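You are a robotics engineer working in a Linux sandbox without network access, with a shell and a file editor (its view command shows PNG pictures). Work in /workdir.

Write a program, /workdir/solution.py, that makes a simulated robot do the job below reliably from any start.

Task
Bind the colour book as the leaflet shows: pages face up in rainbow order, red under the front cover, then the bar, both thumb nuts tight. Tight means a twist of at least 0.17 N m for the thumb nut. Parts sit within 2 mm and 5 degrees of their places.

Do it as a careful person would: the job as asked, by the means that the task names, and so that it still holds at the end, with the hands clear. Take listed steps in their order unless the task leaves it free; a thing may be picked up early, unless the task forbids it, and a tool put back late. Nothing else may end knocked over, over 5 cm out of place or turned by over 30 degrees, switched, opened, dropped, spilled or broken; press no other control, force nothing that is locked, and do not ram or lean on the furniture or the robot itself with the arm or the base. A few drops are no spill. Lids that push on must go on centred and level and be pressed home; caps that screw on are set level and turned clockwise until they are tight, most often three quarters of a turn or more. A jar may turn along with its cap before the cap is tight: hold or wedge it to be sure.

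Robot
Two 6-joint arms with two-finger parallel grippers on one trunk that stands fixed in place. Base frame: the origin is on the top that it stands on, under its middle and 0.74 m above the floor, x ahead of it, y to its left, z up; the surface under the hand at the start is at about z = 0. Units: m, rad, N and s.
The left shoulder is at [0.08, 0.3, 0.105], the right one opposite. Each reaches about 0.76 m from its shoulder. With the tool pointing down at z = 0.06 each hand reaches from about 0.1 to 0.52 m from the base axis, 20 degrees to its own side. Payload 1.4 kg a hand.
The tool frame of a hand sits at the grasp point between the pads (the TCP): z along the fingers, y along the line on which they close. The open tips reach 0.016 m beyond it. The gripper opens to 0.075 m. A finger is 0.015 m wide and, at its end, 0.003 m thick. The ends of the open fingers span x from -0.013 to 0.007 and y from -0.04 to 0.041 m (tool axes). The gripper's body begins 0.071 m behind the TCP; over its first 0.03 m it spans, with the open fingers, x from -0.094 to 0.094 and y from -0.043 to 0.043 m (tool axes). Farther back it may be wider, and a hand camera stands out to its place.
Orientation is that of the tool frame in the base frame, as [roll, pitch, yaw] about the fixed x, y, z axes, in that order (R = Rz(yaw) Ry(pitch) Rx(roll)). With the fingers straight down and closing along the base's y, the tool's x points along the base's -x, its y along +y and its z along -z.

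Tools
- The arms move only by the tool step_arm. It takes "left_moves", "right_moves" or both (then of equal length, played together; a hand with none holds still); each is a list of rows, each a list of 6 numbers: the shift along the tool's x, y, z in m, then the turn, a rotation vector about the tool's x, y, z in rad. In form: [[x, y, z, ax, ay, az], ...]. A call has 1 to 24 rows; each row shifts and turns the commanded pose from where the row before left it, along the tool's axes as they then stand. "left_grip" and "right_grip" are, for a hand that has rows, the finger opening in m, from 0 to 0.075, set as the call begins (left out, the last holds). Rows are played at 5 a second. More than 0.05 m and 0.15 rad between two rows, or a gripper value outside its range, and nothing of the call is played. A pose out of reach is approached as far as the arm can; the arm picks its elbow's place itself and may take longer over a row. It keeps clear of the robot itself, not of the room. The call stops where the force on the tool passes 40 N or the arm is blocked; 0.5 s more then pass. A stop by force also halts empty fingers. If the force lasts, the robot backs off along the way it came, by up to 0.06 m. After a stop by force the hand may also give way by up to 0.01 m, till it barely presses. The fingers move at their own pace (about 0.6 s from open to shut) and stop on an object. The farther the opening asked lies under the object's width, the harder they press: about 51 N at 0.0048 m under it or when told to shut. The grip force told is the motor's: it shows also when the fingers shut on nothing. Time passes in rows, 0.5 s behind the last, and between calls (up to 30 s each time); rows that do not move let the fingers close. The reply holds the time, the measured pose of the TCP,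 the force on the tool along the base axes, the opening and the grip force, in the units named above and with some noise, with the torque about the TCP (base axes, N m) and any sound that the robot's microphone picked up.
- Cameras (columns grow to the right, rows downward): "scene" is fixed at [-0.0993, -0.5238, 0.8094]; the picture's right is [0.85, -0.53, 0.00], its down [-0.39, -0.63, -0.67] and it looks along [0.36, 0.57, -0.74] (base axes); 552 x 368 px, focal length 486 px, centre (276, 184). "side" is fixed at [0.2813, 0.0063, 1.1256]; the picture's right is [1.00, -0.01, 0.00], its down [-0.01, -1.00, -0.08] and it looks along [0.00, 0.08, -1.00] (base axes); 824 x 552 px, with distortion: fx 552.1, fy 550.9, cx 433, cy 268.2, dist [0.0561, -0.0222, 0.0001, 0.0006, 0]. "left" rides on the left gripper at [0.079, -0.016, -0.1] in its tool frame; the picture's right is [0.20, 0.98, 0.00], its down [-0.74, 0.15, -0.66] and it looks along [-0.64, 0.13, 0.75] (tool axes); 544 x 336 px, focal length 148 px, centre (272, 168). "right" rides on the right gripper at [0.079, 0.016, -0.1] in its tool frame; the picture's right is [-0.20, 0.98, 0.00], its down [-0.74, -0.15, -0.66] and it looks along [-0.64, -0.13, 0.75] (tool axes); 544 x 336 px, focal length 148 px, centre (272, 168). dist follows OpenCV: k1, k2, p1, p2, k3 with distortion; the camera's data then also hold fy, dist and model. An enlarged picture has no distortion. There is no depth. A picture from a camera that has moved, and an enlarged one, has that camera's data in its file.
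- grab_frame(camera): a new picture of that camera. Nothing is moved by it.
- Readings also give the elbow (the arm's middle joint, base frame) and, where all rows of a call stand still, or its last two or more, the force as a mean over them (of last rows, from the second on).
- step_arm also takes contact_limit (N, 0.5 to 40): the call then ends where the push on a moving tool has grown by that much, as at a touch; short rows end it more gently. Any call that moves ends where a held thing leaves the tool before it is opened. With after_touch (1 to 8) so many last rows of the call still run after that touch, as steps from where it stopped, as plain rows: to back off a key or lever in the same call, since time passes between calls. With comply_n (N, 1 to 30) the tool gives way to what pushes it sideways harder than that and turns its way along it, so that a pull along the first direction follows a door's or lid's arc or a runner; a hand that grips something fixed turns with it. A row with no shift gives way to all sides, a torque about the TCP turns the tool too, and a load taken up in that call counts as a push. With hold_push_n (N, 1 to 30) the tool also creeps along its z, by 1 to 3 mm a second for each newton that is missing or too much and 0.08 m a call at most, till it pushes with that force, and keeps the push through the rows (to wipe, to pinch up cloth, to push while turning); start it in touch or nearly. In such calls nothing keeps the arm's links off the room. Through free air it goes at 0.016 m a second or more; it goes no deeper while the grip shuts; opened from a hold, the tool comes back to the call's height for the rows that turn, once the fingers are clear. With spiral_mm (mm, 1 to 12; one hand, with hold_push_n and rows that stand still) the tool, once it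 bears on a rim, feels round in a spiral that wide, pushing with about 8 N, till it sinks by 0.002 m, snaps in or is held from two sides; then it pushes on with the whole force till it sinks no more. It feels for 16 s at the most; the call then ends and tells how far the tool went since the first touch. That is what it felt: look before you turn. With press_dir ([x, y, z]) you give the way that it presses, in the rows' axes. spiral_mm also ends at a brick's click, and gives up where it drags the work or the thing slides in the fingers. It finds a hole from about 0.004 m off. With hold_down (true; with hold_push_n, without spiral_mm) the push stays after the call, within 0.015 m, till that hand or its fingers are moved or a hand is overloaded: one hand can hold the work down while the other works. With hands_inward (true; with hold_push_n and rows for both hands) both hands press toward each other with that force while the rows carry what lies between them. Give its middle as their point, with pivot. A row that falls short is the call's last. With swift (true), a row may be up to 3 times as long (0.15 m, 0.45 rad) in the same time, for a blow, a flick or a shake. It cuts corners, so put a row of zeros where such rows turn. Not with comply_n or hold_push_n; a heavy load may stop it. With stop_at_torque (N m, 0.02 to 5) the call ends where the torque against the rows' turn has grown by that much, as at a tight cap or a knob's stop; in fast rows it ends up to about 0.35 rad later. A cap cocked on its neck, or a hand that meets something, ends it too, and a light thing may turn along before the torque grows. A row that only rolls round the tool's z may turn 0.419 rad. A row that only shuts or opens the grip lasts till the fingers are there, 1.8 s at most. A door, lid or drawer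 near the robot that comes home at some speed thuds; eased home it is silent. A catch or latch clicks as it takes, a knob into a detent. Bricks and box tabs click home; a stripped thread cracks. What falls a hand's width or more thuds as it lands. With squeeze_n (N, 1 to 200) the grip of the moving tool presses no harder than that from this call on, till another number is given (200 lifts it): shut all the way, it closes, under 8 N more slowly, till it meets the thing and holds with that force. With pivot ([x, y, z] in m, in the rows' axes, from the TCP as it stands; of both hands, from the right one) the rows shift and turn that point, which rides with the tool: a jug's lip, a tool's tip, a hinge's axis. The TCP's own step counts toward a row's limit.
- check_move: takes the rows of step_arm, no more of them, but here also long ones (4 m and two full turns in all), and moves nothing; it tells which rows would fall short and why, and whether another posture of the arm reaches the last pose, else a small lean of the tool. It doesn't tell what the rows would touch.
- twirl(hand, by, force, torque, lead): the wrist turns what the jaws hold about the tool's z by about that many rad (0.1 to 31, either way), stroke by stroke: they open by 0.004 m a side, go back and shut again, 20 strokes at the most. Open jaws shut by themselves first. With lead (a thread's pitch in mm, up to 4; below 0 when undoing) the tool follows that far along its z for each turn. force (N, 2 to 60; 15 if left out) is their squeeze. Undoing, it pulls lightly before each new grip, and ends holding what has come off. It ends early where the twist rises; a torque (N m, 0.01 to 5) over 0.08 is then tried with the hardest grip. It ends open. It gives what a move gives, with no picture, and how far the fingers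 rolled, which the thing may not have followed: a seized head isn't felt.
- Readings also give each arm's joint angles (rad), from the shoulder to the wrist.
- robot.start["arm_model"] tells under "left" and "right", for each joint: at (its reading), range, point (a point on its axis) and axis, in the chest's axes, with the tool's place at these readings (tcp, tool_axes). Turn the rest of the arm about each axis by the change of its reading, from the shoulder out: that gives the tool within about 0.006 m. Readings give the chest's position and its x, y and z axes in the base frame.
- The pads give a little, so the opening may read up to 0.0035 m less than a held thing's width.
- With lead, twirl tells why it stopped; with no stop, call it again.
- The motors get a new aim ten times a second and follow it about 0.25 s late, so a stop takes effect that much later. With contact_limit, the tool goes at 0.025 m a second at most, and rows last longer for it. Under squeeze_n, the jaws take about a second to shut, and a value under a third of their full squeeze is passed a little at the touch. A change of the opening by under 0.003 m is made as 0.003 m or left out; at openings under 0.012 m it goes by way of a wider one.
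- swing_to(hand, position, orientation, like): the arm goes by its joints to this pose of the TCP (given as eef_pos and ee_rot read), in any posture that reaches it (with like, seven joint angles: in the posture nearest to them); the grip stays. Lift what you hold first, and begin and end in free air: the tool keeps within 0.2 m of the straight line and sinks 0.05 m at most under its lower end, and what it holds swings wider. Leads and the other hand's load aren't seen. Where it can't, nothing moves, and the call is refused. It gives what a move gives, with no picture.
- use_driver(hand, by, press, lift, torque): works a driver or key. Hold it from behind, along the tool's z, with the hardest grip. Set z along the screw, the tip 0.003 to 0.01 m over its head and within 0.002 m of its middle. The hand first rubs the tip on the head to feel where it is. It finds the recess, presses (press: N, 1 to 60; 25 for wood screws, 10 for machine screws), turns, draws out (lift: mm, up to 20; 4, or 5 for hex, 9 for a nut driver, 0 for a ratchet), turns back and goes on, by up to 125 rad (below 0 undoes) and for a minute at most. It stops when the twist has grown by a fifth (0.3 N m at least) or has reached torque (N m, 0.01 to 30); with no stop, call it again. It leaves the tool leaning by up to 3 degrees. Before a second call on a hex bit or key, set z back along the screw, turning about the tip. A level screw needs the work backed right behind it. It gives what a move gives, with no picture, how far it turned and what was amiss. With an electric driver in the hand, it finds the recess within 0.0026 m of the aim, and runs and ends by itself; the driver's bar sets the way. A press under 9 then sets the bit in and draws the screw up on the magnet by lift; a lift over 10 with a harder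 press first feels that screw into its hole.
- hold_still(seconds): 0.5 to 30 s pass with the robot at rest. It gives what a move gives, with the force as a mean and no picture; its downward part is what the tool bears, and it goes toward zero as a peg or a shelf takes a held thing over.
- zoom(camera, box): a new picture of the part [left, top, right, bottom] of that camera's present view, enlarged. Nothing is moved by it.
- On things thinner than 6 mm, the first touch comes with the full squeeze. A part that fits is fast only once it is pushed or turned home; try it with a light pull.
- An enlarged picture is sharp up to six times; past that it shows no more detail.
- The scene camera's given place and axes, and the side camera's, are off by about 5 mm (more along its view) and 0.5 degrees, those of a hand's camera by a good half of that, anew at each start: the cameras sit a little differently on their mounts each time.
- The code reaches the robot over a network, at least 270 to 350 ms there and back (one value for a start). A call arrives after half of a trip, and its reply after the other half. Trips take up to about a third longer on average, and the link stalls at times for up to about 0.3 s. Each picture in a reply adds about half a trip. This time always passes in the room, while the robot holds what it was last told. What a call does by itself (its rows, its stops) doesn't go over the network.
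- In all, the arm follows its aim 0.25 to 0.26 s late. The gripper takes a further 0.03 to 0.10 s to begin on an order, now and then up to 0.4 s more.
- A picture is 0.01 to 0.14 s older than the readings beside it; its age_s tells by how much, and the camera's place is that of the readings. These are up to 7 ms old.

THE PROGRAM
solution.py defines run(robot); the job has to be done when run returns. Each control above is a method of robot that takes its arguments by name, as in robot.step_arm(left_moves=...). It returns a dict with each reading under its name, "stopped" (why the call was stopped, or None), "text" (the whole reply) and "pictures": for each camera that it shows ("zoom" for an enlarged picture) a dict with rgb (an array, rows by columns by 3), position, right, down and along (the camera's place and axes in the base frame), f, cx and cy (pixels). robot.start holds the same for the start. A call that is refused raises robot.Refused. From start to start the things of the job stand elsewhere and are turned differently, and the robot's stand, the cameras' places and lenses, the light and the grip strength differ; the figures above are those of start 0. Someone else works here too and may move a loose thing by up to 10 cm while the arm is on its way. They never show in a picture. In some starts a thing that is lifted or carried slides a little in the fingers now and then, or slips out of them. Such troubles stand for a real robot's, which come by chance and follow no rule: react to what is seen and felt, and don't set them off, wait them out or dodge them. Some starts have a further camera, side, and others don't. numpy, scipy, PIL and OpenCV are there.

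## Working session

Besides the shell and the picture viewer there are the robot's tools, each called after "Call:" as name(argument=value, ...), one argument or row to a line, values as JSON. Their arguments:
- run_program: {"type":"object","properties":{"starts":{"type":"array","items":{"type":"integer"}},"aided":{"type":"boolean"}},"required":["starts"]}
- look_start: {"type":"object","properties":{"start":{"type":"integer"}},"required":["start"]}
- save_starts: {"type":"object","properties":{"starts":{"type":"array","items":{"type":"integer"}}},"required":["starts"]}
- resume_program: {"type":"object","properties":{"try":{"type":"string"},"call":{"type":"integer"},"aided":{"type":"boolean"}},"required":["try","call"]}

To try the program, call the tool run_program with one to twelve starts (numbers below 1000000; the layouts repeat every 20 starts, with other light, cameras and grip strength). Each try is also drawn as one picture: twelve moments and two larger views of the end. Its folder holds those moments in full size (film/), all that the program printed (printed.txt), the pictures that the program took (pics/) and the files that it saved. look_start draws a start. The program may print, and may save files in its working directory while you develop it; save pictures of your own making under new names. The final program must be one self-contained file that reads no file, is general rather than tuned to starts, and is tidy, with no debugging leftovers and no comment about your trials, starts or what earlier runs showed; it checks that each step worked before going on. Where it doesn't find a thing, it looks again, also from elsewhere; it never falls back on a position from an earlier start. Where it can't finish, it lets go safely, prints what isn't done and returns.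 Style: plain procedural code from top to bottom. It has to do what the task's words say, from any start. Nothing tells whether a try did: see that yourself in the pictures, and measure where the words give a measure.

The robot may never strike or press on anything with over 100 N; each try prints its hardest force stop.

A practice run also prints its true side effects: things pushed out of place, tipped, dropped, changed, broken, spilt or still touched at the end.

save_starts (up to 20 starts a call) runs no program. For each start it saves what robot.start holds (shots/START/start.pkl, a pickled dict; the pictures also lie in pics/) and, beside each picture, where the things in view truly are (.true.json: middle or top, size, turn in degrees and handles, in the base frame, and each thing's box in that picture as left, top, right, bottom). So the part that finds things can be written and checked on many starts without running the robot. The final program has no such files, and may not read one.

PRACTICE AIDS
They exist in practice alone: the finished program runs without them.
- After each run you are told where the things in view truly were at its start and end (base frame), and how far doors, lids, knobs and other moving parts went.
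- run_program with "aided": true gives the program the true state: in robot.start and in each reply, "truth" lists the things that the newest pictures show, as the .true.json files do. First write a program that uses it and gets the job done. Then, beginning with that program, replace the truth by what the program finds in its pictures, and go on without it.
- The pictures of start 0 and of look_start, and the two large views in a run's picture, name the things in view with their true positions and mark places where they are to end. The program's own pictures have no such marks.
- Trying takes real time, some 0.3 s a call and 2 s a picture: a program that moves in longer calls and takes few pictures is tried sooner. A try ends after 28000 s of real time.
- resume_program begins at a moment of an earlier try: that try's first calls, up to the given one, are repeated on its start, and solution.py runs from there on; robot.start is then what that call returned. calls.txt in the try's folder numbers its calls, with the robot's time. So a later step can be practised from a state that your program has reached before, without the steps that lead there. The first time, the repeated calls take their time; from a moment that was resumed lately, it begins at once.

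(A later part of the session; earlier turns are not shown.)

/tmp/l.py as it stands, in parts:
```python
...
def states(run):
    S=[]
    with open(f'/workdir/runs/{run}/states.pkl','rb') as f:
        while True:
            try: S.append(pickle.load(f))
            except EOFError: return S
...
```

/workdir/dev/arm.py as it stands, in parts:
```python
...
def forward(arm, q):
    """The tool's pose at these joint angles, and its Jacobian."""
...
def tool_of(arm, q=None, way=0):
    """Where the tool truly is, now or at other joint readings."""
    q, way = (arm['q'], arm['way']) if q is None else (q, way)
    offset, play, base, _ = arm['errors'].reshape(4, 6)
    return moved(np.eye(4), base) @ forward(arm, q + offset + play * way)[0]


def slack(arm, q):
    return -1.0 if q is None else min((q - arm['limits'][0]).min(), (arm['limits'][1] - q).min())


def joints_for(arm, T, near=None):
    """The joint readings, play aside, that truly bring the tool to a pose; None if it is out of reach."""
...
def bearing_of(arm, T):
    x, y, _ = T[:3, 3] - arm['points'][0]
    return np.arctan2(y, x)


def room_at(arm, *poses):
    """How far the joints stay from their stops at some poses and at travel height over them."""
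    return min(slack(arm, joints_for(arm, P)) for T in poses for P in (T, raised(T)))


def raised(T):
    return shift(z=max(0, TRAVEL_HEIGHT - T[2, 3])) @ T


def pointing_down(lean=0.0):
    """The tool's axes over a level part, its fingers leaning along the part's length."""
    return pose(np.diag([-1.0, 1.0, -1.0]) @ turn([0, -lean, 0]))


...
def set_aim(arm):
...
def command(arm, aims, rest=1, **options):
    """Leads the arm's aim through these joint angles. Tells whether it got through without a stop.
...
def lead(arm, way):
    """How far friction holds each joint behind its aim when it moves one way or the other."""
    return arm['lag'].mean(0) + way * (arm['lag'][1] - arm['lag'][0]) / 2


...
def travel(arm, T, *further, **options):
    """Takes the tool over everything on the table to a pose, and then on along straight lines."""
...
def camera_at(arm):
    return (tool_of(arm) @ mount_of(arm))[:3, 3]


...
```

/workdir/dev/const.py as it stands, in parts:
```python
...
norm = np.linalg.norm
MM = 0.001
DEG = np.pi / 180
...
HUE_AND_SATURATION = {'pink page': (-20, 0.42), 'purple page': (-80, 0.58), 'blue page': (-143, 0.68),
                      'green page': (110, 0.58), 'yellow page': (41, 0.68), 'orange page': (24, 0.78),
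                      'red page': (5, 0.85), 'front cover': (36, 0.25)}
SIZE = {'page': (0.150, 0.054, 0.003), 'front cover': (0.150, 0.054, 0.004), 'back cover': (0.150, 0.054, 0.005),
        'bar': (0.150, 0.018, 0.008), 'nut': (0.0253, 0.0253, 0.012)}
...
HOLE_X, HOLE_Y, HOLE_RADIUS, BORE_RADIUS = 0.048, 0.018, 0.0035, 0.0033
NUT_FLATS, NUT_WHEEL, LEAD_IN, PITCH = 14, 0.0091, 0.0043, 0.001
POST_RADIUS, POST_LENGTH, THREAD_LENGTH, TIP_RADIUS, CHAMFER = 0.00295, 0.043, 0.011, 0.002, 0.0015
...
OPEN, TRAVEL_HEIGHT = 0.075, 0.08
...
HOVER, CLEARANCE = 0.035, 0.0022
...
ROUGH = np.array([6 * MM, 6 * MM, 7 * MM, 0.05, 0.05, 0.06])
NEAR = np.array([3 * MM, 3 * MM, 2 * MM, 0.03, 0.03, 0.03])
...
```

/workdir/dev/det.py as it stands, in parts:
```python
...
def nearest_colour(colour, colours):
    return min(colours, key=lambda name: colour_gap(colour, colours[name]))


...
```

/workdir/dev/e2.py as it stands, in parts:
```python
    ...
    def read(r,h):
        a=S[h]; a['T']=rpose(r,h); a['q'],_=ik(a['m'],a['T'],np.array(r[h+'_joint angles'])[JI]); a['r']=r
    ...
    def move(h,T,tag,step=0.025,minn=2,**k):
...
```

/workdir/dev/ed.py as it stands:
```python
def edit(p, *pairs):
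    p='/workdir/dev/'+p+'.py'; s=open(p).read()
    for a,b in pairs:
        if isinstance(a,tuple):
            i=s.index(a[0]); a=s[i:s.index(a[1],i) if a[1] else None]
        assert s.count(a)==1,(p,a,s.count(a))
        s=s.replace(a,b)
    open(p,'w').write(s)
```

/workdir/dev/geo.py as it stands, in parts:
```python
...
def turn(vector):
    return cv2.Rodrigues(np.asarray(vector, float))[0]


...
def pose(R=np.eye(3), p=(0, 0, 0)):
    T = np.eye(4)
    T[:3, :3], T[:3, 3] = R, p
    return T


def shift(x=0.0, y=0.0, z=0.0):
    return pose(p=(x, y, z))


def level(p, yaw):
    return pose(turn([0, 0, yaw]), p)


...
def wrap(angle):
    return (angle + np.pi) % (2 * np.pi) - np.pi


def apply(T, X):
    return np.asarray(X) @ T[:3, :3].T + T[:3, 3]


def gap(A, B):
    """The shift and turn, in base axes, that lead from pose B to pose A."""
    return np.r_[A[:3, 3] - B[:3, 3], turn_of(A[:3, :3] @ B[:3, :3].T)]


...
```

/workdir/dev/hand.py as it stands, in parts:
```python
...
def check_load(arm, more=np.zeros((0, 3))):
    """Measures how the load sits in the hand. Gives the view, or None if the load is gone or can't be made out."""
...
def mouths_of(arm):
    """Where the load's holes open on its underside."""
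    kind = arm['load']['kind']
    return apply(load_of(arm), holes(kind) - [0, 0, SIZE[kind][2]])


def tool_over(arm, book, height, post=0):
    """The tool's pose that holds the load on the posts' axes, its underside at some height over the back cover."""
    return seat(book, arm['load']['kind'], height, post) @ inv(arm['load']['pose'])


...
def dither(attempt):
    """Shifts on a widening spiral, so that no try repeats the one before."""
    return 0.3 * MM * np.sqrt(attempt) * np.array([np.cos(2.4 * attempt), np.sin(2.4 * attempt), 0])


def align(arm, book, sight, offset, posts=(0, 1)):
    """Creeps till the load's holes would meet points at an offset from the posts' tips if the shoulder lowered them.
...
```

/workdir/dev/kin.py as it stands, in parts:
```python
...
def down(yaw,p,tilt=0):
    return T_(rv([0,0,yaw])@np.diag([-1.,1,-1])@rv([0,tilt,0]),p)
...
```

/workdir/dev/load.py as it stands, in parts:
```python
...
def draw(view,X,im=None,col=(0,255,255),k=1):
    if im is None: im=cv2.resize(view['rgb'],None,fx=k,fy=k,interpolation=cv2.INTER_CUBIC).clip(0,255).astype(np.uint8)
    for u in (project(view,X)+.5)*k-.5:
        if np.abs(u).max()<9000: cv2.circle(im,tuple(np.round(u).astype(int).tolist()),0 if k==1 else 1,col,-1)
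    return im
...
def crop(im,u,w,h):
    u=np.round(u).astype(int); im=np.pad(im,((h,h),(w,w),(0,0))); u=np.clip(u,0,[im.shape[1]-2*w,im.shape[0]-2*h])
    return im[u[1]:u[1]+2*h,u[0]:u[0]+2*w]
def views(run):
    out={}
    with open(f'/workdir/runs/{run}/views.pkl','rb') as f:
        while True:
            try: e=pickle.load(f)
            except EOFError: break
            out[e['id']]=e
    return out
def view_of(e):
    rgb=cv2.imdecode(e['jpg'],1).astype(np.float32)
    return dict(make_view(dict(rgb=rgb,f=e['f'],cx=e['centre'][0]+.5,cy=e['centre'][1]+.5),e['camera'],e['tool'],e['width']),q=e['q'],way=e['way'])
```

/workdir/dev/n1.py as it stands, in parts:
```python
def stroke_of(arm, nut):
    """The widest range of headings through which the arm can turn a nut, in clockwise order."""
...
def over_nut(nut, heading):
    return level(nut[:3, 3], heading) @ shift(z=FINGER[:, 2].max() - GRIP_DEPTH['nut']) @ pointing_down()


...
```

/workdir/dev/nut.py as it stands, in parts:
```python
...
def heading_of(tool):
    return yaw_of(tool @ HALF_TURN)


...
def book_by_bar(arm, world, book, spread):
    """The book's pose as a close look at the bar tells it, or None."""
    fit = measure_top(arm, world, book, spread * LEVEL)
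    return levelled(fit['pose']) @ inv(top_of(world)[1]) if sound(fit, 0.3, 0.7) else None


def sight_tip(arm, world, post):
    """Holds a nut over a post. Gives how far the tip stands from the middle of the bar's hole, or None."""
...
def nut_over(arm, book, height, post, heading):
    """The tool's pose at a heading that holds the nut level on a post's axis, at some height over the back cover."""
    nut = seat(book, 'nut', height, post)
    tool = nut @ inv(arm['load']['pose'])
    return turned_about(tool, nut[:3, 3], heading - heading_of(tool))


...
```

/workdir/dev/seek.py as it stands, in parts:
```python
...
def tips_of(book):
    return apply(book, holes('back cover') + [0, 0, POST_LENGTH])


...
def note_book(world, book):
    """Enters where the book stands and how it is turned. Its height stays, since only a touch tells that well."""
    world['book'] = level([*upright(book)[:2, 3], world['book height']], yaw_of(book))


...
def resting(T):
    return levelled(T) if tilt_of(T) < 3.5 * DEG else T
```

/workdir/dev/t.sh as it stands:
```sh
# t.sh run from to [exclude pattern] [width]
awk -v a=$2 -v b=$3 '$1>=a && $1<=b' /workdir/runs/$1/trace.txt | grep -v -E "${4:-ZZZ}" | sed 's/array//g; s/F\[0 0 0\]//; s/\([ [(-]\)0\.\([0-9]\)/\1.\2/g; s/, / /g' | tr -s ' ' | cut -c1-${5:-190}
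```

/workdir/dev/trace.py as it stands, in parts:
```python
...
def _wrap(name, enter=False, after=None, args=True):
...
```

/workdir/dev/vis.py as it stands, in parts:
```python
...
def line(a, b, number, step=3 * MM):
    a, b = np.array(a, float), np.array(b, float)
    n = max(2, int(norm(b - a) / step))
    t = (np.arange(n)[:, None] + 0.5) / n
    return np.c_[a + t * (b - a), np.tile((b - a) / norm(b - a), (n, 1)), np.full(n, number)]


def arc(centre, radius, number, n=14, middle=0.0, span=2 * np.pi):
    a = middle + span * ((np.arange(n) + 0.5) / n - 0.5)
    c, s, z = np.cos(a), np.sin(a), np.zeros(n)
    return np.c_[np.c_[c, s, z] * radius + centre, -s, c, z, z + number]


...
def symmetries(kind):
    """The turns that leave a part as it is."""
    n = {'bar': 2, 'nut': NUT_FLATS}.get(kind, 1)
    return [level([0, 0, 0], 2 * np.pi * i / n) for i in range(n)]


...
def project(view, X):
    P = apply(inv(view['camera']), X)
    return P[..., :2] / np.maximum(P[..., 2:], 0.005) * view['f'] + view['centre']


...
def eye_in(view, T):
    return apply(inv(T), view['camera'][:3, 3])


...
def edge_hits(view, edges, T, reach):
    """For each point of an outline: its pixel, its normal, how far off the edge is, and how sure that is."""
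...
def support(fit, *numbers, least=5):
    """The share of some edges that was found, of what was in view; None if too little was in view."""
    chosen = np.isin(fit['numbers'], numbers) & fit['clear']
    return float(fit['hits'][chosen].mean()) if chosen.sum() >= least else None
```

```bash
cd /workdir; grep -h -B1 "book_by_bar  = None" runs/026_*/trace.txt | grep measure | tr -s ' ' | cut -c1-230 | head -20; cat > /tmp/k.py <<'E'
exec(open('/workdir/dev/load.py').read())
for _f in ('seek','hand','nut'): exec(open(f'/workdir/dev/{_f}.py').read())
S=[]
with open('/workdir/runs/026_start20/states.pkl','rb') as f:
    s=pickle.load(f)
arm=s['arms'][0]; print(arm['limits'])
for r in np.arange(.34,.44,.01):
    nut=level([.08+r*.75,.3-r*.661,.055],0)
    h=stroke_of(arm,nut); b=bearing_of(arm,nut)
    ok=[int(d) for d in range(110,-111,-10) if slack(arm,joints_for(arm,over_nut(nut,b+d*DEG)))>.07 and room_at(arm,over_nut(nut,b+d*DEG))>.05]
    print('%.2f'%r,len(h), h and (round((h[0]-b)/DEG),round((h[-1]-b)/DEG)), ok)
E
python3 /tmp/k.py; for d in runs/026_*; do echo $d $(grep name_marks $d/trace.txt | grep -o "book([^)]*)") $(grep "> set_on" -A8 $d/trace.txt | grep book_by_bar | head -1 | tr -s ' ' | cut -c1-70); done
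```

```text
 916 1641 measure v916 bar (345.3 195.2 38.3 y-97.0 t0.0) [ 4.5 4.5 1.6 4.5 4.5 60. ] = fit[bar (348.4 194.9 38.0 y-101.4 t0.1) s[0.94, 0.97] h0.00 hs0.00 c(33 0.77 0.55)] 
2865 4037 measure v2865 bar (391.7 -23.2 39.6 y-89.5 t0.0) [ 4.5 4.5 1.6 4.5 4.5 60. ] = fit[bar (392.1 -24.3 38.5 y-89.8 t0.0) s[0.97, 0.99] h0.15 hs0.59 c(29 0.56 1.00)] 
2867 4040 measure v2867 bar (391.7 -23.2 39.6 y-89.5 t0.0) [ 12. 12. 2.8 7.5 7.5 180. ] = fit[bar (391.7 -24.3 38.0 y-89.7 t0.2) s[0.96, 0.99] h0.16 hs0.50 c(27 0.58 0.94)] 
2895 4090 measure v2895 bar (393.6 -22.6 39.6 y-89.5 t0.0) [ 4.5 4.5 1.6 4.5 4.5 60. ] = fit[bar (393.7 -24.0 38.7 y-89.9 t0.0) s[0.97, 0.99] h0.14 hs0.42 c(26 0.57 0.99)] 
2897 4092 measure v2897 bar (393.6 -22.6 39.6 y-89.5 t0.0) [ 12. 12. 2.8 7.5 7.5 180. ] = fit[bar (392.3 -24.2 39.0 y-90.0 t0.1) s[0.97, 0.99] h0.15 hs0.53 c(28 0.56 1.00)] 
2924 4141 measure v2924 bar (393.8 -22.1 39.6 y-89.7 t0.0) [ 4.5 4.5 1.6 4.5 4.5 60. ] = fit[bar (392.6 -24.2 38.2 y-90.1 t0.1) s[0.96, 0.99] h0.16 hs0.50 c(27 0.59 0.95)] 
2926 4144 measure v2926 bar (393.8 -22.1 39.6 y-89.7 t0.0) [ 12. 12. 2.8 7.5 7.5 180. ] = fit[bar (392.2 -25.2 38.3 y-90.2 t0.1) s[0.96, 0.99] h0.15 hs0.49 c(26 0.59 0.88)] 
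2954 4194 measure v2954 bar (393.8 -22.5 39.6 y-89.9 t0.0) [ 4.5 4.5 1.6 4.5 4.5 60. ] = fit[bar (393.1 -24.5 38.8 y-90.1 t0.0) s[0.97, 0.99] h0.16 hs0.52 c(30 0.56 0.99)] 
2956 4196 measure v2956 bar (393.8 -22.5 39.6 y-89.9 t0.0) [ 12. 12. 2.8 7.5 7.5 180. ] = fit[bar (392.8 -24.5 37.8 y-90.2 t0.1) s[0.97, 0.99] h0.15 hs0.46 c(27 0.58 0.99)] 
2984 4246 measure v2984 bar (393.5 -23.2 39.6 y-90.0 t0.0) [ 4.5 4.5 1.6 4.5 4.5 60. ] = fit[bar (392.8 -24.2 38.7 y-90.2 t0.1) s[0.97, 0.99] h0.17 hs0.51 c(26 0.59 0.99)] 
2986 4249 measure v2986 bar (393.5 -23.2 39.6 y-90.0 t0.0) [ 12. 12. 2.8 7.5 7.5 180. ] = fit[bar (392.8 -24.5 38.9 y-90.3 t0.1) s[0.97, 0.99] h0.17 hs0.51 c(28 0.57 1.00)] 
3014 4297 measure v3014 bar (393.5 -23.3 39.6 y-90.1 t0.0) [ 4.5 4.5 1.6 4.5 4.5 60. ] = fit[bar (392.6 -25.0 38.4 y-90.2 t0.0) s[0.96, 0.99] h0.16 hs0.65 c(26 0.58 0.95)] 
3016 4300 measure v3016 bar (393.5 -23.3 39.6 y-90.1 t0.0) [ 12. 12. 2.8 7.5 7.5 180. ] = fit[bar (393.1 -24.3 38.5 y-90.1 t0.2) s[0.96, 0.99] h0.17 hs0.56 c(27 0.59 0.97)] 
3040 4346 measure v3040 bar (393.5 -23.5 39.6 y-90.0 t0.0) [ 4.5 4.5 1.6 4.5 4.5 60. ] = fit[bar (392.8 -25.0 38.8 y-90.4 t0.1) s[0.96, 0.99] h0.16 hs0.44 c(26 0.59 0.94)] 
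3042 4348 measure v3042 bar (393.5 -23.5 39.6 y-90.0 t0.0) [ 12. 12. 2.8 7.5 7.5 180. ] = fit[bar (392.4 -25.2 38.5 y-90.5 t0.1) s[0.96, 0.99] h0.16 hs0.59 c(27 0.60 0.93)] 
3068 4395 measure v3068 bar (393.9 -23.5 39.6 y-90.2 t0.0) [ 4.5 4.5 1.6 4.5 4.5 60. ] = fit[bar (393.6 -24.5 38.4 y-90.5 t0.1) s[0.94, 0.99] h0.16 hs0.63 c(27 0.59 1.00)] 
3070 4398 measure v3070 bar (393.9 -23.5 39.6 y-90.2 t0.0) [ 12. 12. 2.8 7.5 7.5 180. ] = fit[bar (393.2 -24.4 38.3 y-90.4 t0.1) s[0.97, 0.99] h0.15 hs0.50 c(27 0.58 0.98)] 
1397 1802 measure v1397 bar (364.7 -13.8 39.7 y-90.6 t0.0) [ 1.8 1.8 0.5 2.7 2.7 18. ] = fit[bar (366.7 -16.2 40.2 y-90.5 t0.0) s[0.04, 0.98, 0.99] h0.14 hs0.33 c(29 0.65 0.89)] 
1403 1808 measure v1403 bar (364.4 -6.3 37.3 y-92.5 t0.0) [ 6. 6. 2.8 7.5 7.5 60. ] = fit[bar (386.1 -8.0 30.5 y-92.2 t0.2) s[0.04, 0.96, 0.99] h0.19 hs0.30 c(30 0.66 0.99)] 
 991 1803 measure v991 bar (357.9 83.0 38.6 y-98.4 t0.0) [ 4.5 4.5 1.6 4.5 4.5 60. ] = fit[bar (367.8 79.3 38.6 y-108.5 t0.1) s[0.75, 0.97] h0.00 hs0.04 c(32 0.71 0.64)] 
[[-2.583 -1.536  0.035 -1.536  0.035 -2.059]
 [ 3.019  2.059  3.054  1.536  3.107  2.059]]
0.34 45 (110, -110) [110, 100, 90, 80, 70, 60, 50, 40, 30, 20, 10, 0, -10, -20, -30, -40, -50, -60, -70, -80, -90, -100, -110]
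0.35 45 (110, -110) [110, 100, 90, 80, 70, 60, 50, 40, 30, 20, 10, 0, -10, -20, -30, -40, -50, -60, -70, -80, -90, -100, -110]
0.36 45 (110, -110) [110, 100, 90, 80, 70, 60, 50, 40, 30, 20, 10, 0, -10, -20, -30, -40, -50, -60, -70, -80, -90, -100, -110]
0.37 45 (110, -110) [110, 100, 90, 80, 70, 60, 50, 40, 30, 20, 10, 0, -10, -20, -30, -40, -50, -60, -70, -80, -90, -100, -110]
0.38 45 (110, -110) [110, 100, 90, 80, 70, 60, 50, 40, 30, 20, 10, 0, -10, -20, -30, -40, -50, -60, -70, -80, -90, -100, -110]
0.39 45 (110, -110) [110, 100, 90, 80, 70, 60, 50, 40, 30, 20, 10, 0, -10, -20, -30, -40, -50, -60, -70, -80, -90, -100, -110]
0.40 45 (110, -110) [110, 100, 90, 80, 70, 60, 50, 40, 30, 20, 10, 0, -10, -20, -30, -40, -50, -60, -70, -80, -90, -100, -110]
0.41 28 (110, -110) [110, 100, 90, 80, 70, 60, 50, 40, 30, 20, -20, -30, -40, -50, -60, -70, -80, -90, -100, -110]
0.42 11 (110, 60) [110, 100, 90, 80, 70, 60, 50, -50, -60, -70, -80, -90, -100, -110]
0.43 8 (110, 75) [110, 100, 90, 80, 70, -70, -80, -90, -100, -110]
runs/026_start20 book(332.1 98.8 5.0 y-91.0 t0.0) 647 1028 book_by_bar = (324.5 106.7 5.3 y-90.9 t0.0) M [ 4. 4. 22.7]
runs/026_start21 book(348.0 187.5 5.0 y-90.8 t0.0) 574 862 book_by_bar = (336.2 192.5 5.1 y-91.4 t0.0) M [ 5.2 3.9 22.9]
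runs/026_start22 book(330.2 -9.5 5.0 y-83.0 t0.0) 1533 2023 book_by_bar = (350.9 -12.1 4.7 y-83.0 t0.0) M [ 7.5 2.3 24.1
runs/026_start24 book(348.3 -15.8 5.0 y-87.2 t0.0) 2261 2905 book_by_bar = (360.4 -17.3 5.3 y-86.4 t0.0) M [ 8.1 1.9 24.7
runs/026_start25 book(340.3 -11.8 5.0 y-91.3 t0.0) 1354 1757 book_by_bar = (340.2 -11.2 4.5 y-90.9 t0.0) M [ 5.2 2.6 22.6
runs/026_start26 book(356.8 -6.5 5.0 y-89.4 t0.0) 983 1329 book_by_bar = (348.7 0.5 5.0 y-90.4 t0.0) M [ 8.4 3.7 23.5]
runs/026_start27 book(336.8 78.5 5.0 y-85.3 t0.0) 616 958 book_by_bar = (329.1 83.9 5.0 y-85.8 t0.0) M [ 2.7 4. 20.9]
runs/026_start28 book(352.0 76.4 5.0 y-91.1 t0.0) 582 927 book_by_bar = (344.2 83.9 4.7 y-90.3 t0.0) M [ 7.9 3.1 24.4]
runs/026_start29 book(343.7 103.3 5.0 y-89.9 t0.0) 647 1021 book_by_bar = (343.2 105.4 5.0 y-91.6 t0.0) M [ 4.5 1.8 23.3
runs/026_start30 book(332.2 77.8 5.0 y-89.4 t0.0)
runs/026_start32 book(349.2 101.7 5.0 y-86.1 t0.0) 805 1188 book_by_bar = (341.6 106.1 5.2 y-84.0 t0.0) M [ 4.7 3.7 22.8
runs/026_start33 book(340.0 97.6 5.0 y-81.9 t0.0) 508 800 book_by_bar = (330.6 107.4 4.7 y-80.4 t0.0) M [ 3.5 3.9 20.3]
```

```bash
cd /workdir; mkdir -p dev/old026; cp dev/{const,geo,vis,det,arm,seek,hand,nut,trace}.py dev/old026/; python3 - <<'E'
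import sys; sys.path.insert(0,'dev')
from ed import edit
edit('const',
 (("HUE_AND_SATURATION = ","SIZE = "),"""HUE_AND_SATURATION = {'pink page': (-14, 0.44), 'purple page': (-79, 0.58), 'blue page': (-143, 0.65),
                      'green page': (104, 0.7), 'yellow page': (44, 0.75), 'orange page': (26, 0.8),
                      'red page': (7, 0.85), 'front cover': (40, 0.2)}
"""),
 ("OPEN, TRAVEL_HEIGHT = 0.075, 0.08","OPEN, TRAVEL_HEIGHT, EASY_REACH = 0.075, 0.08, 0.378"))
edit('det',
 (("def colour_gap","def navy"),'''def colour_gap(a, b):
    """How unlike two colours are. Glare changes the saturation much more than the hue, unless the colour is pale."""
    hue = wrap((a[0] - b[0]) * DEG) / (10 * DEG) * min(a[1], b[1], 0.4) / 0.4
    return np.hypot(hue, (min(a[1], 0.6) - min(b[1], 0.6)) / 0.15)


'''),
 (("def sound","def measure_posts"),'''def sound(fit, least=0.5, mean=0.75, count=3):
    """Whether enough of a part's outline was found to rely on the fit."""
    sides = fit['sides']
    return len(sides) >= (2 if fit['kind'] == 'nut' else count) and sides[0] >= least and np.mean(sides) >= mean


'''))
edit('arm',
 (("def rise","def travel"),'''def rise(arm):
    """Draws the tool up to travel height. There the aim is set anew, since it drifts off its record during work."""
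    here = tool_of(arm)
    low = here[2, 3] < TRAVEL_HEIGHT - 0.012
    if low and not move(arm, raised(here), learn=False):
        return False
    if low or not arm['aim known']:
        set_aim(arm)
    return True


'''),
 (("def lower_shoulder","def grip"),'''def lower_shoulder(arm, depth):
    """Lowers the tool by the shoulder alone, so that the other joints stay stuck where they are."""
    shoulder, lever = np.eye(6)[1], -forward(arm, arm['q'])[1][2, 1]
    start, goal = arm['q'] + lead(arm, shoulder), arm['q'][1] + depth / lever
    arm['way'] = np.where(shoulder, 1.0, arm['way'])
    if not command(arm, [start + shoulder * depth / lever * share for share in (0, 0.35, 0.7, 1)]):
        return False
    short = goal - arm['q'][1]
    return short * lever < 1.2 * MM or command(arm, [arm['aims'] + shoulder * min(short, 0.01)])


'''))
edit('seek',
 ("def scan(arm, world, kinds):",'''def has_colour(fit, world, name, doubt=0.0):
    """Whether no sheet that can still be seen matches a fit's colour better than the named one, but for a doubt."""
    gaps = {sheet: min(colour_gap(fit['colour'], known[sheet]) for known in (world['colours'], HUE_AND_SATURATION))
            for sheet in world['colours'] if sheet == name or sheet not in world['stack'][:-1]}
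    return gaps[name] <= min(gaps.values()) + doubt


def scan(arm, world, kinds):'''),
 ("nearest_colour(fit['colour'], world['colours']) == 'front cover'","has_colour(fit, world, 'front cover')"),
 ("def is_part(fit, world, name):","def is_part(fit, world, name, doubt=0.0):"),
 ("nearest_colour(fit['colour'], world['colours']) == name","has_colour(fit, world, name, doubt)"))
edit('hand',
 ("        if not (sound(fit) and is_part(fit, world, name)):","        if not (sound(fit) and is_part(fit, world, name, doubt=1.0)):"),
 ("        world[name] = resting(fit['pose'])\n        if norm","        world[name] = min((resting(fit['pose']) @ end for end in symmetries(kind)), key=lambda T: norm(gap(T, part)))\n        if norm"),
 ("if min(fit['found']) > 0.35 else None","if max(fit['found']) > 0.5 else None"),
 ("None unless both do.","None if they don't show."),
 (("        if over < -0.002:","    return None\n\n\ndef slide_on"),'''        if over < -2.3 * MM:
            return book
        if over > -1.2 * MM:
            cover = SIZE['back cover'][2]
            world['book height'] = np.clip(book[2, 3] + 0.5 * over, cover - 2 * MM, cover + 2 * MM)
            book = shift(z=world['book height'] - book[2, 3]) @ book
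'''),
 ("def slide_on(arm, world):",'''def draw_near(arm, book):
    """Pulls the book in by the load on its posts, if it stands too far out for the nuts to be turned freely."""
    shoulders = arm['points'][0, :2] * [[1, 1], [1, -1]]
    excess = max(norm(tip[:2] - shoulders, axis=1).min() for tip in tips_of(book)) - EASY_REACH
    if excess > 0.003:
        move(arm, shift(x=-min(excess + 0.003, 0.012)) @ tool_of(arm), step=0.003, learn=False)


def slide_on(arm, world):'''),
 ("    move(arm, tool_over(arm, book, end), step=0.005, learn=False)\n","    if move(arm, tool_over(arm, book, end), step=0.005, learn=False):\n        draw_near(arm, book)\n"))
edit('nut',
 ("if sound(fit, 0.3, 0.7) else None","if sound(fit, 0.3, 0.7, count=2) else None"),
 (("def set_on","def turn_nut"),'''def comes_along(arm, world, book, post):
    """Tries the nut in the hand with a short pull. If its thread has caught, the book comes along and is set down."""
    def line_of_sight(seen):
        ray = tips_of(seen)[post] - camera_at(arm)
        return ray / norm(ray)

    before, low = line_of_sight(book), tool_of(arm)
    move(arm, shift(z=0.009) @ low, step=0.004, learn=False)
    seen = book_by_bar(arm, world, shift(z=0.004) @ book, ROUGH)
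    if seen is None or norm(line_of_sight(seen) - before) > norm(line_of_sight(seen) - line_of_sight(book)):
        return False
    return move(arm, low, step=0.003, learn=False)


def set_on(arm, world, post):
    """Lowers the nut in the hand till the post's tip is inside it."""
    offset = sight_tip(arm, world, post)
    if offset is None:
        return False
    book, depth_error = world['book'], np.zeros(3)
    move(arm, nut_over(arm, book, POST_LENGTH + CLEARANCE + 3 * MM, post, heading_of(tool_of(arm))), step=0.006)

    def sight(arm, book):
        return book_by_bar(arm, world, shift(z=world['book height'] - book[2, 3]) @ book, NEAR * 0.6)

    for attempt in range(6):
        book = check_load(arm) and align(arm, book, sight, offset + depth_error + dither(2 * attempt), [post])
        if book is None or not lower_shoulder(arm, (mouths_of(arm) - tips_of(book))[post, 2] + LEAD_IN + 0.002):
            return False
        book = check_load(arm) and sight(arm, book)
        if book is None:
            return False
        note_book(world, book)
        tip = tips_of(book)[post]
        miss, ray = mouths_of(arm)[0] - tip, tip - camera_at(arm)
        sunk = (tip[2] + tips_of(world['book'])[post, 2]) / 2 - mouths_of(arm)[0, 2]
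        if (sunk > 0.65 * LEAD_IN and norm(miss[:2]) < 0.003) or comes_along(arm, world, book, post):
            return True
        depth_error = ray * np.clip(miss[2], -1.5 * MM, 1.5 * MM) / ray[2]
    return False


'''),
 ("travel(arm, shift(z=0.002) @ tool, learn=False)","travel(arm, shift(z=0.004) @ tool, learn=False)"))
edit('hand',("(4 if kind == 'nut' else 2) * MM","(6 if kind == 'nut' else 2) * MM"))
edit('trace',("open('views.pkl', 'ab')","open('views%d.pkl' % (v['id'] // 700), 'ab')"),
  ("_wrap('inspect_nut', args=False);","_wrap('comes_along', args=False); _wrap('inspect_nut', args=False);"))
edit('load',(("    with open(f'/workdir/runs/{run}/views.pkl'","    return out"),"""    for name in glob.glob(f'/workdir/runs/{run}/views*.pkl'):
      with open(name,'rb') as f:
        while True:
            try: e=pickle.load(f)
            except EOFError: break
            out[e['id']]=e
"""))
E
python3 dev/nuts.py 026 | cut -c1-260 | head -50; grep -h -A12 "> set_on" runs/026_start2[01689]/trace.txt runs/026_start3*/trace.txt | grep -c . ; grep -h -E "lower_shoulder" -A3 runs/026_start2[01689]/trace.txt | grep "book_by_bar.*M" | tr -s ' ' | head -20
```

```text
026_start20 
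  nut0@623: setL 5.2/90 4.5/90 3.8/91 3.1/91 2.5/91 1.3/91 0.8/91 0.2/91 -0.4/92 [8 12 20 20] -0.6/94 [24] -0.7/94 
  nut1@832: setL 4.9/95 4.3/95 3.6/95 3.1/95 2.4/95 1.8/96 1.2/96 0.6/97 -0.1/98 [7] -0.7/98 [14 23] -0.6/102
026_start21 
  nut0@564: setL 5.4/91 4.6/90 [8] 4.1/91 3.5/91 2.9/90 1.8/91 1.1/91 0.5/90 -0.1/91 [10] -0.6/90 [11 20 28] -0.5/92 
  nut1@738: NOPICK@740 setL 4.8/92 4.4/92 3.7/93 3.1/93 2.7/93 1.9/94 1.3/94 0.8/95 0.0/95 -0.5/97 [6 8 22 17 27] -0.2/101
026_start22 
  nut0@1508: setL 5.2/82 4.9/82 4.2/82 3.6/82 3.1/83 2.3/82 1.3/82 0.6/82 [7 6 6 5 4 1 1 0 0 -4 -2 -4] 0.0/83 -0.6/83 [7 17 17 19 21 24] -0.8/85 
  nut1@1710: STOP step_arm stopped in row 5 (right hand): the held@1716 NOPICK@1718 setR 5.0/85 4.5/86 3.9/86 3.1/87 2.6/87 1.9/87 1.3/88 0.8/88 [6 3 2 2 -2 -3 -1] 0.3/89 [6 -2 -1 -2 1 1 1 3 -1] -0.3/90 [17 22 25] -0.7/92
026_start24 
  nut0@2239: setL 5.3/86 4.9/86 5.0/86 4.9/86 4.8/86 4.6/86 4.5/86 4.4/86 4.2/86 4.5/85 4.0/85 3.9/86 3.8/86 3.7/86 3.7/86 3.6/86 3.8/86 3.4/85 3.5/85 3.4/84 3.4/85 3.1/86 3.3/85 3.1/85 3.0/85 2.9/85 2.7/85 2.7/85 2.6/85 2.3/85 2.2/85 2.1/85 1.6/85 1.5/85 1.4/
026_start25 
  nut0@1329: setL NOSET setL NOSET FIND@1403
026_start26 
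  nut0@960: setL 5.0/90 4.5/90 3.8/90 3.2/91 2.5/91 1.5/91 0.9/91 0.3/92 -0.4/92 [11 11] -0.7/93 [26] -0.7/95 
  nut1@1164: setR 5.1/97 4.6/97 4.0/98 3.3/98 2.8/98 2.2/99 1.6/100 1.0/100 0.2/100 -0.3/101 [9 20 21 25] -0.7/103
026_start27 
  nut0@591: setL 4.9/85 4.3/86 3.7/86 3.1/86 2.5/87 1.4/87 0.7/87 0.1/88 -0.5/89 [7 9 17 20 20 27] -0.7/91 
  nut1@786: setL 5.2/91 4.5/91 3.9/92 3.3/91 2.6/92 2.1/92 NOCLEAR 1.9/92 1.4/92 0.8/92 0.1/93 -0.5/93 NOCLEAR [17 23] -0.6/98 NOCLEAR [34] -0.2/108 NOCLEAR -0.4/108 NOCLEAR [26] -0.5/109 NOCLEAR [18 28] -0.5/111 NOCLEAR -0.6/112 NOCLEAR [24] -0.5/114 NOCLEAR 
026_start28 
  nut0@562: setL 5.2/90 4.6/90 3.9/91 3.2/91 2.6/91 1.6/91 0.9/92 0.3/92 -0.3/93 [11 12] -0.6/95 [25] -0.5/98 
  nut1@768: setL 5.0/98 4.5/98 4.1/98 3.3/98 2.6/99 2.0/99 1.5/100 0.8/100 0.2/100 -0.4/100 [12 20 27] NOSEE FIND@947 -0.5/104
026_start29 
  nut0@625: setL 4.7/91 4.1/92 3.5/92 2.9/93 2.1/94 1.1/95 0.5/95 -0.1/96 -0.6/97 [7 11 18 22] -1.0/98 [21 18 22] -0.9/102 
  nut1@833: setL 4.6/103 4.0/102 3.6/102 2.8/102 2.3/102 1.5/101 1.1/101 0.4/101 -0.2/101 -0.8/102 [23] -1.0/106
026_start30 
026_start32 
  nut0@789: NOPICK@795 setL 4.5/83 4.0/83 3.3/83 2.7/83 2.1/83 1.1/84 0.4/84 [6 4 1 1 2 3 -3 -3 3 0 -3] -0.1/85 -0.8/86 [6 17 19 13] -1.1/89 [28] -1.0/93 
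  nut1@989: NOPICK@1005 FIND@1005 STOP step_arm stopped in row 5 (left hand): the held@1014 NOPICK@1016 NOPICK@1018 FIND@1018
026_start33 
  nut0@496: setL 5.1/79 4.4/80 3.8/80 3.2/80 2.6/80 1.5/81 0.9/81 0.2/81 -0.3/82 [16 20 17 19 26] -0.6/85 
  nut1@669: setL 5.0/85 4.4/86 3.6/86 3.1/86 2.4/86 1.8/86 1.1/86 0.6/86 0.0/86 [8] -0.4/87 [18 26] -0.5/91
181
```

```bash
cd /workdir; python3 - <<'E'
import sys; sys.path.insert(0,'dev')
from ed import edit
edit('const',("NUT_FLATS, NUT_WHEEL, LEAD_IN, PITCH = 14, 0.0091, 0.0043, 0.001","NUT_FLATS, NUT_WHEEL, BOSS_RADIUS, LEAD_IN, PITCH = 14, 0.0091, 0.007, 0.0043, 0.001"))
edit('vis',
 (("def outline(kind, eye):","    corners = np.array([[-1, -1]"),'''def nut_outline(eye):
    """The edges of a nut: 0 and 1 the near and far rim of its wheel, 2 its flanks, 4 its bore and 6 its boss."""
    _, width, height = SIZE['nut']
    from_top = eye[2] > -NUT_WHEEL / 2
    near, far = (0, -NUT_WHEEL) if from_top else (-NUT_WHEEL, 0)
    corners, down = arc([0, 0, near], width / 2, 0, NUT_FLATS, np.pi / 2)[:, :3], [0, 0, far - near]
    edges = [arc([0, 0, 0 if from_top else -height], BORE_RADIUS, 4, 12)]
    for a, b in zip(corners, np.roll(corners, -1, axis=0)):
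        edges.append(line(a, b, 0, 1.8 * MM))
        if (eye - (a + b) / 2)[:2] @ (a + b)[:2] > 0.2 * norm(eye[:2]) * width:
            edges.append(line(a + down, b + down, 1, 1.8 * MM))
    across = np.cross([0, 0, 1], eye) / (norm(eye[:2]) + 1e-9) * 0.495 * width
    if norm(eye[:2]) > 0.5 * abs(eye[2]):
        edges += [line(across * side, across * side - [0, 0, NUT_WHEEL], 2, 2 * MM) for side in (-1, 1)]
    if not from_top:
        edges += [arc([0, 0, -height], BOSS_RADIUS, 6, 20),
                  arc([0, 0, -NUT_WHEEL], BOSS_RADIUS, 6, 8, np.arctan2(eye[1], eye[0]), 2.4)]
    return np.vstack(edges)


def outline(kind, eye):
    """The edges of a part as seen from a point in its frame."""
    if kind == 'nut':
        return nut_outline(eye)
    length, width, height = SIZE[kind]
'''))
E
sh dev/t.sh 026_start32 1015 1050 "" 200 | head -40; tail -5 runs/026_start32/printed.txt; ls runs/026_start32
```

```text
1016 1674 set_aim L = None 
1016 1674 < set_back = None 
1016 1674 < pick = False 
1016 1674 > pick L second nut (.0 .0 7.7 y-128.6 t0.0)
1017 1676 travel L (236.2 57.1 53.8 y-128.3 t0.0) = True [-0. -.2 -2.6 2.4 5.3 1. ]
1018 1676 measure v1018 nut (236.2 57.1 11.1 y0.3 t0.0) [ 6. 6. 7. 50. 50. 60.] = fit[nut (238.8 64.9 16.6 y-6.6 t2.0) s[.18 .38] h-.07 hs0.36 c(44 .95 .50)] 
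1018 1676 < pick = False 
1018 1676 > find [L R] second nut
1019 1679 move L (236.3 56.8 80.0 y-128.2 t0.4) = True (([ .2 -.9 3.5 -8.8 -5.3 1.6]) ([-1.4 .1 -4. ]))
1020 1684 travel L (200.8 35.1 120.0 y125.0 t5.7) = True [ 1.6 -.8 .4 -4.4 -.9 4.2]
1020 1684 > scan L [nut]
1021 1684 measure v1021 nut (413.9 164.9 12.0 y0.0 t0.0) [ 6. 6. 7. 50. 50. 60.] = fit[nut (408.3 164.2 14.5 y-.3 t3.1) s[.16 .8] h0.14 hs0.51 c(41 .88 .65)] 
1021 1684 measure v1021 nut (395.9 159.9 12.0 y0.0 t0.0) [ 6. 6. 7. 50. 50. 60.] = fit[nut (393.5 159.8 25.3 y-1.1 t2.0) s[.54 .87] h0.14 hs0.57 c(41 .88 .65)] 
1021 1684 measure v1021 nut (240.9 69.9 12.0 y0.0 t0.0) [ 6. 6. 7. 50. 50. 60.] = fit[nut (240.9 70.9 11.4 y0.2 t1.9) s[.23 .73] h0.01 hs0.49 c(38 .27 .73)] 
1021 1684 measure v1021 nut (356.9 163.9 12.0 y0.0 t0.0) [ 6. 6. 7. 50. 50. 60.] = fit[nut (358.3 162.3 14.2 y0.8 t0.4) s[.02 .45] h-.05 hs0.49 c(21 .40 .98)] 
1021 1684 measure v1021 nut (55.9 -200.1 12.0 y0.0 t0.0) [ 6. 6. 7. 50. 50. 60.] = fit[nut (55.6 -199.7 12.4 y-.5 t1.3) s[.04 .47] h0.81 hs0.90 c(30 .10 .33)] 
1021 1684 < scan = [] 
1022 1688 travel L (305.2 79.2 120.0 y95.0 t5.7) = True [ 1. 1. -.3 -1.3 -1. 4. ]
1022 1688 > scan L [nut]
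1023 1688 measure v1023 nut (239.0 70.6 12.0 y0.0 t0.0) [ 6. 6. 7. 50. 50. 60.] = fit[nut (238.4 67.4 7.4 y-.8 t0.2) s[.38 .68] h-.09 hs0.30 c(42 .72 .62)] 
1023 1688 measure v1023 nut (381.0 147.6 12.0 y0.0 t0.0) [ 6. 6. 7. 50. 50. 60.] = fit[nut (363.1 150.8 41.9 y-4.0 t2.7) s[.45 .79] h0.11 hs0.95 c(42 .81 .98)] 
1024 1688 measure v1024 nut (363.1 150.8 41.9 y-4.0 t2.7) [ 6. 6. 7. 50. 50. 60.] = fit[nut (359.8 151.4 49.7 y14.6 t0.2) s[.95 .96] h0.20 hs0.99 c(42 .82 .88)] 
1024 1688 measure v1023 nut (371.0 172.6 12.0 y0.0 t0.0) [ 6. 6. 7. 50. 50. 60.] = fit[nut (371.5 169.3 9.7 y-3.2 t0.5) s[.31 .44] h-.07 hs0.18 c(31 .66 .88)] 
1024 1688 measure v1023 nut (368.0 121.6 12.0 y0.0 t0.0) [ 6. 6. 7. 50. 50. 60.] = fit[nut (366.8 120.7 13.4 y-.6 t0.3) s[.25 .39] h-.02 hs0.20 c(29 .61 .93)] 
1024 1688 < scan = [fit[nut (359.8 151.4 49.7 y14.6 t0.2) s[.95 .96] h0.20 hs0.99 c(42 .82 .88)]] 
1025 1694 travel L (295.6 409.9 120.0 y-155.0 t5.7) = True [-.1 -.3 1.2 .3 -1.7 -.4]
1026 1699 travel R (200.8 -35.1 120.0 y-125.0 t5.7) = True [ 1.2 -3. .2 10.5 -9.7 18.7]
1026 1699 > scan R [nut]
1027 1699 measure v1027 nut (21.1 197.8 12.0 y0.0 t0.0) [ 6. 6. 7. 50. 50. 60.] = fit[nut (20.7 196.8 12.3 y0.5 t1.6) s[.05 .5] h0.78 hs0.79 c(26 .32 .22)] 
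1027 1699 measure v1027 nut (61.1 198.8 12.0 y0.0 t0.0) [ 6. 6. 7. 50. 50. 60.] = fit[nut (61.6 198.3 12.3 y-.7 t1.3) s[.08 .49] h1.06 hs0.88 c(31 .33 .16)] 
1027 1699 measure v1027 nut (331.1 166.8 12.0 y0.0 t0.0) [ 6. 6. 7. 50. 50. 60.] = fit[nut (319.8 181.2 24.4 y-.1 t0.1) s[.79] h0.00 hs0.00 c(30 .31 .78)] 
1027 1699 measure v1027 nut (214.1 73.8 12.0 y0.0 t0.0) [ 6. 6. 7. 50. 50. 60.] = fit[nut (214.6 73.8 13.0 y-.2 t0.7) s[.0 .85] h0.00 hs0.00 c(46 .93 .40)] 
1027 1699 < scan = [] 
1028 1704 travel R (295.6 -409.9 120.0 y155.0 t5.7) = True [ 7.9 -.4 -.6 12.8 .3 33.3]
1029 1707 travel L (322.1 116.5 120.0 y180.0 t5.7) = True [-1.7 -1.9 -.4 -3.8 .4 1.5]
1029 1707 > scan L [nut]
1030 1707 measure v1030 nut (367.8 32.5 12.0 y0.0 t0.0) [ 6. 6. 7. 50. 50. 60.] = fit[nut (364.4 34.2 16.3 y3.7 t1.5) s[.15 .69] h-.01 hs0.05 c(30 .61 .89)] 
1030 1707 measure v1030 nut (239.8 71.5 12.0 y0.0 t0.0) [ 6. 6. 7. 50. 50. 60.] = fit[nut (240.6 71.4 4.5 y-4.3 t0.5) s[.61] h0.06 hs0.30 c(31 .32 .64)] 
1030 1707 measure v1030 nut (346.8 165.5 12.0 y0.0 t0.0) [ 6. 6. 7. 50. 50. 60.] = fit[nut (351.8 166.0 13.3 y-2.3 t0.4) s[.38 .51] h-.07 hs0.49 c(26 .40 .87)] 
1030 1707 measure v1030 nut (247.8 70.5 12.0 y0.0 t0.0) [ 6. 6. 7. 50. 50. 60.] = fit[nut (240.5 71.4 4.6 y-5.0 t0.3) s[.22 .61] h0.05 hs0.28 c(30 .30 .64)] 
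Not done: right nut tight
calls.txt
film.png
printed.txt
solution.py
states.pkl
trace.txt
views.pkl
```

```bash
cd /workdir; cat >> dev/det.py <<'E'


def measure_fallen(view, point):
    """Fits a nut near a point, whether it lies on its boss, on its top or on its side."""
    lies = [(0, 0), (np.pi, 0)] + [(np.pi / 2, yaw) for yaw in np.arange(0, 360, 30) * DEG]
    fits = []
    for tilt, yaw in lies:
        fit = dict(pose=level(point, yaw) @ pose(turn([0, tilt, 0])) @ shift(z=NUT_WHEEL / 2))
        for size in (7 * MM, 1.5 * MM):
            fit = measure(view, 'nut', fit['pose'], np.array([size, size, size, 0.17, 0.17, 0.17]))
        fits.append(fit)
    return max(fits, key=lambda fit: (fit['hits'] - 0.55 * fit['clear']).sum())
E
cat > /tmp/f.py <<'E'
exec(open('/workdir/dev/load.py').read())
import re
V=views('026_start32'); ims=[]
_m=measure; log=[]
def measure(*a,**k):
    f=_m(*a,**k); log.append(f); return f
def test(V,i,p):
    v=view_of(V[i]); log.clear(); t=time.time(); f=measure_fallen(v,np.array(p)); T=f['pose']
    print(i,'%.1fs'%(time.time()-t),(T[:3,3]*1e3).round(1),T[:3,2].round(2),[None if support(f,k) is None else round(support(f,k),2) for k in (0,1,2,4,6)],f['colour'].round(2))
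    print('   ',[(int((g['hits']-.55*g['clear']).sum()),int(np.arccos(g['pose'][2,2])/DEG)) for g in log[1::2]])
    im=draw(v,apply(T,outline('nut',eye_in(v,T))[:,:3])); ims.append(crop(im,project(v,T[:3,3]),110,110))
test(V,1018,[.2362,.0571,.008]); test(V,1024,[.363,.150,.042]); test(V,1009,[.236,.056,.008]); test(V,1011,[.236,.056,.008]);test(V,1046,[.5,.056,.008])
sheet(ims,5)
E
python3 /tmp/f.py; sh dev/t.sh 026_start32 1045 1047 "" 200
```

```text
1018 1.3s [239.7  73.2  10.3] [-0.09  1.   -0.02] [0.7, 0.98, 0.73, 0.97, 0.57] [41.97  0.95  0.5 ]
    [(-21, 13), (-14, 146), (-30, 133), (16, 91), (21, 91), (21, 91), (20, 91), (-25, 64), (-19, 51), (-17, 64), (12, 89), (12, 89), (12, 89), (7, 89)]
1024 1.2s [359.8 151.4  49.6] [-0.  0.  1.] [0.96, 0.95, 0.61, 0.99, None] [41.9   0.82  0.88]
    [(30, 0), (7, 179), (-4, 68), (0, 68), (0, 68), (-9, 26), (10, 111), (9, 111), (10, 111), (8, 111), (8, 111), (-17, 71), (-2, 68), (-4, 68)]
1009 1.2s [236.2  56.4  12.8] [-0.02  0.01  1.  ] [0.98, 0.92, 0.73, 0.99, None] [54.93  0.31  1.  ]
    [(31, 1), (6, 178), (-29, 71), (-27, 70), (-24, 88), (-15, 48), (8, 58), (8, 58), (-7, 60), (-13, 51), (-12, 93), (-30, 83), (-10, 129), (-21, 127)]
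1011 1.3s [236.2  57.2  11.1] [0.01 0.02 1.  ] [0.99, 0.97, 0.74, 0.69, None] [43.73  0.97  0.23]
    [(27, 0), (7, 179), (-24, 145), (-29, 98), (-11, 120), (-25, 73), (-21, 73), (-29, 89), (-1, 32), (-4, 55), (-8, 58), (9, 59), (-2, 31), (-11, 45)]
1046 1.4s [500.   56.   12.6] [0. 0. 1.] [None, None, None, None, None] [0. 0. 0.]
    [(0, 0), (0, 180), (0, 90), (0, 90), (0, 90), (0, 90), (0, 90), (0, 90), (0, 90), (0, 90), (0, 90), (0, 90), (0, 90), (0, 90)]
1045 1741 measure v1045 nut (628.3 94.0 12.0 y0.0 t0.0) [ 6. 6. 7. 50. 50. 60.] = fit[nut (629.9 94.1 11.5 y0.5 t2.6) s[.83 .9] h0.19 hs0.85 c(40 .79 .74)] 
1046 1741 measure v1046 nut (629.9 94.1 11.5 y0.5 t2.6) [ 6. 6. 7. 50. 50. 60.] = fit[nut (629.3 94.1 11.8 y-1.5 t7.7) s[.82 .97] h0.23 hs0.74 c(40 .83 .81)] 
1046 1741 measure v1045 nut (647.3 204.0 12.0 y0.0 t0.0) [ 6. 6. 7. 50. 50. 60.] = fit[nut (637.4 200.8 -4.2 y-1.9 t1.0) s[.41 .44] h0.09 hs0.48 c(22 .45 .78)] 
1046 1741 measure v1045 nut (569.3 28.0 12.0 y0.0 t0.0) [ 6. 6. 7. 50. 50. 60.] = fit[nut (571.7 26.1 17.8 y0.7 t1.0) s[.35 .42] h0.00 hs0.48 c(16 .41 .92)] 
1046 1741 measure v1045 nut (361.3 158.0 12.0 y0.0 t0.0) [ 6. 6. 7. 50. 50. 60.] = fit[nut (359.6 153.4 49.6 y4.5 t1.7) s[.95] h0.08 hs0.96 c(37 .30 1.00)] 
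1046 1741 < scan = [fit[nut (629.3 94.1 11.8 y-1.5 t7.7) s[.82 .97] h0.23 hs0.74 c(40 .83 .81)]] 
1046 1741 < find = True 
1046 1741 > relay [L R] second nut L (351.9 56.4 62.5 y-93.9 t0.0)
1046 1741 < relay = False 
1046 1741 < fetch = False 
1046 1741 < add_nut = False 
1047 1747 travel L (295.6 409.9 120.0 y-155.0 t5.7) = True [-.8 -.5 -.1 -.8 7.3 20.8]
```

View /tmp/a.png

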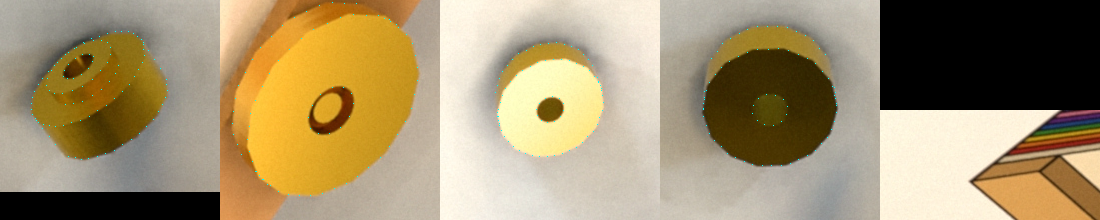

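```bash
cd /workdir; cat > /tmp/f2.py <<'E'
exec(open('/workdir/dev/load.py').read())
for _f in ('seek','hand','nut'): exec(open(f'/workdir/dev/{_f}.py').read())
V=views('026_start32'); v=view_of(V[1018]); f=measure_fallen(v,np.array([.2362,.0571,.008])); T=f['pose']
for z in (-.012,-.0091):
  for r in (7,7.5,8,8.5):
    e=arc([0,0,z],r*MM,6,20); uv,n,off,w,c=edge_hits(v,e,T,3); print(z,r,(off*(w>.3)).round(1))
im=draw(v,apply(T,outline('nut',eye_in(v,T))[:,:3]),k=4); sheet([crop(im,project(v,T[:3,3])*4,330,330)],1)
with open('/workdir/runs/026_start20/states.pkl','rb') as f: s=pickle.load(f)
arm=s['arms'][0]
for r in (.15,.2,.25,.3,.35):
  print('reach',r)
  for lean in (-40,-20,20,40):
    print('  lean',lean,''.join('#' if room_at(arm,level([.08+r,.3,.02],h*DEG)@pointing_down(lean*DEG))>.07 else '+' if slack(arm,joints_for(arm,level([.08+r,.3,.02],h*DEG)@pointing_down(lean*DEG)))>.07 else '.' for h in range(-180,181,10)))
print(pointing_down(.5)[:3,2])
E
python3 /tmp/f2.py
```

```text
-0.012 7 [ 0.6  0.3  0.   0.   0.  -0.  -0.7 -0.4 -0.6 -0.2 -0.4 -0.4  0.   0.  -0.2 -0.3 -0.3  0.4  0.1  0.5]
-0.012 7.5 [ 2.   2.2 -1.2 -0.   0.5 -2.2  0.7  0.8  0.6  1.   1.   1.2 -2.7 -0.   1.9  1.9  1.6  1.8  1.4  2. ]
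-0.012 8 [-0.5 -0.   1.4 -0.   0.  -0.7  1.6  2.2  1.7  2.2  2.3  2.8 -1.   0.   0.  -0.8 -0.  -0.   2.9 -0. ]
-0.012 8.5 [ 1.  -1.4 -0.   0.  -0.   0.7 -0.  -0.  -2.  -1.6 -0.8 -0.   0.2 -0.   0.  -0.   0.  -0.  -0.  -0. ]
-0.0091 7 [-0.7 -0.8 -0.2 -0.9  0.9 -0.   0.  -1.9 -0.   0.  -0.3  0.  -0.  -0.6  0.  -0.  -0.   0.  -0.4 -1.9]
-0.0091 7.5 [ 1.   1.4  2.   1.7  0.2  0.  -0.  -0.2  0.  -2.3  1.1 -0.   0.   2.1  2.6  2.2 -0.   0.   1.2 -0.5]
-0.0091 8 [ 2.7 -0.  -0.   0.  -0.  -0.   0.   1.6 -1.8 -0.9 -0.  -0.  -0.2  0.   0.  -0.   0.  -0.   0.   1.1]
-0.0091 8.5 [-0.   0.  -0.   0.  -0.  -0.   0.  -0.  -0.7  0.4  0.  -0.  -0.  -0.  -0.   0.   0.  -0.   0.   2.6]
reach 0.15
  lean -40 ...##########+++++++++++##########...
  lean -20 ....#############################....
  lean 20 ........#####################........
  lean 40 ..........#################..........
reach 0.2
  lean -40 ....########+++++...+++++########....
  lean -20 .....###########################.....
  lean 20 ........######################.......
  lean 40 ..........##################.........
reach 0.25
  lean -40 .....#######++.........++#######.....
  lean -20 .....############+++############.....
  lean 20 ........######################.......
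  lean 40 .........###################.........
reach 0.3
  lean -40 .....######++...........++######.....
  lean -20 ......########+++++++++#########.....
  lean 20 ........######################.......
  lean 40 .........###################.........
reach 0.35
  lean -40 ......####+...............+#####.....
  lean -20 ......######+++.......+++######......
  lean 20 ........######################.......
  lean 40 .........###################.........
[ 0.479  0.    -0.878]
```

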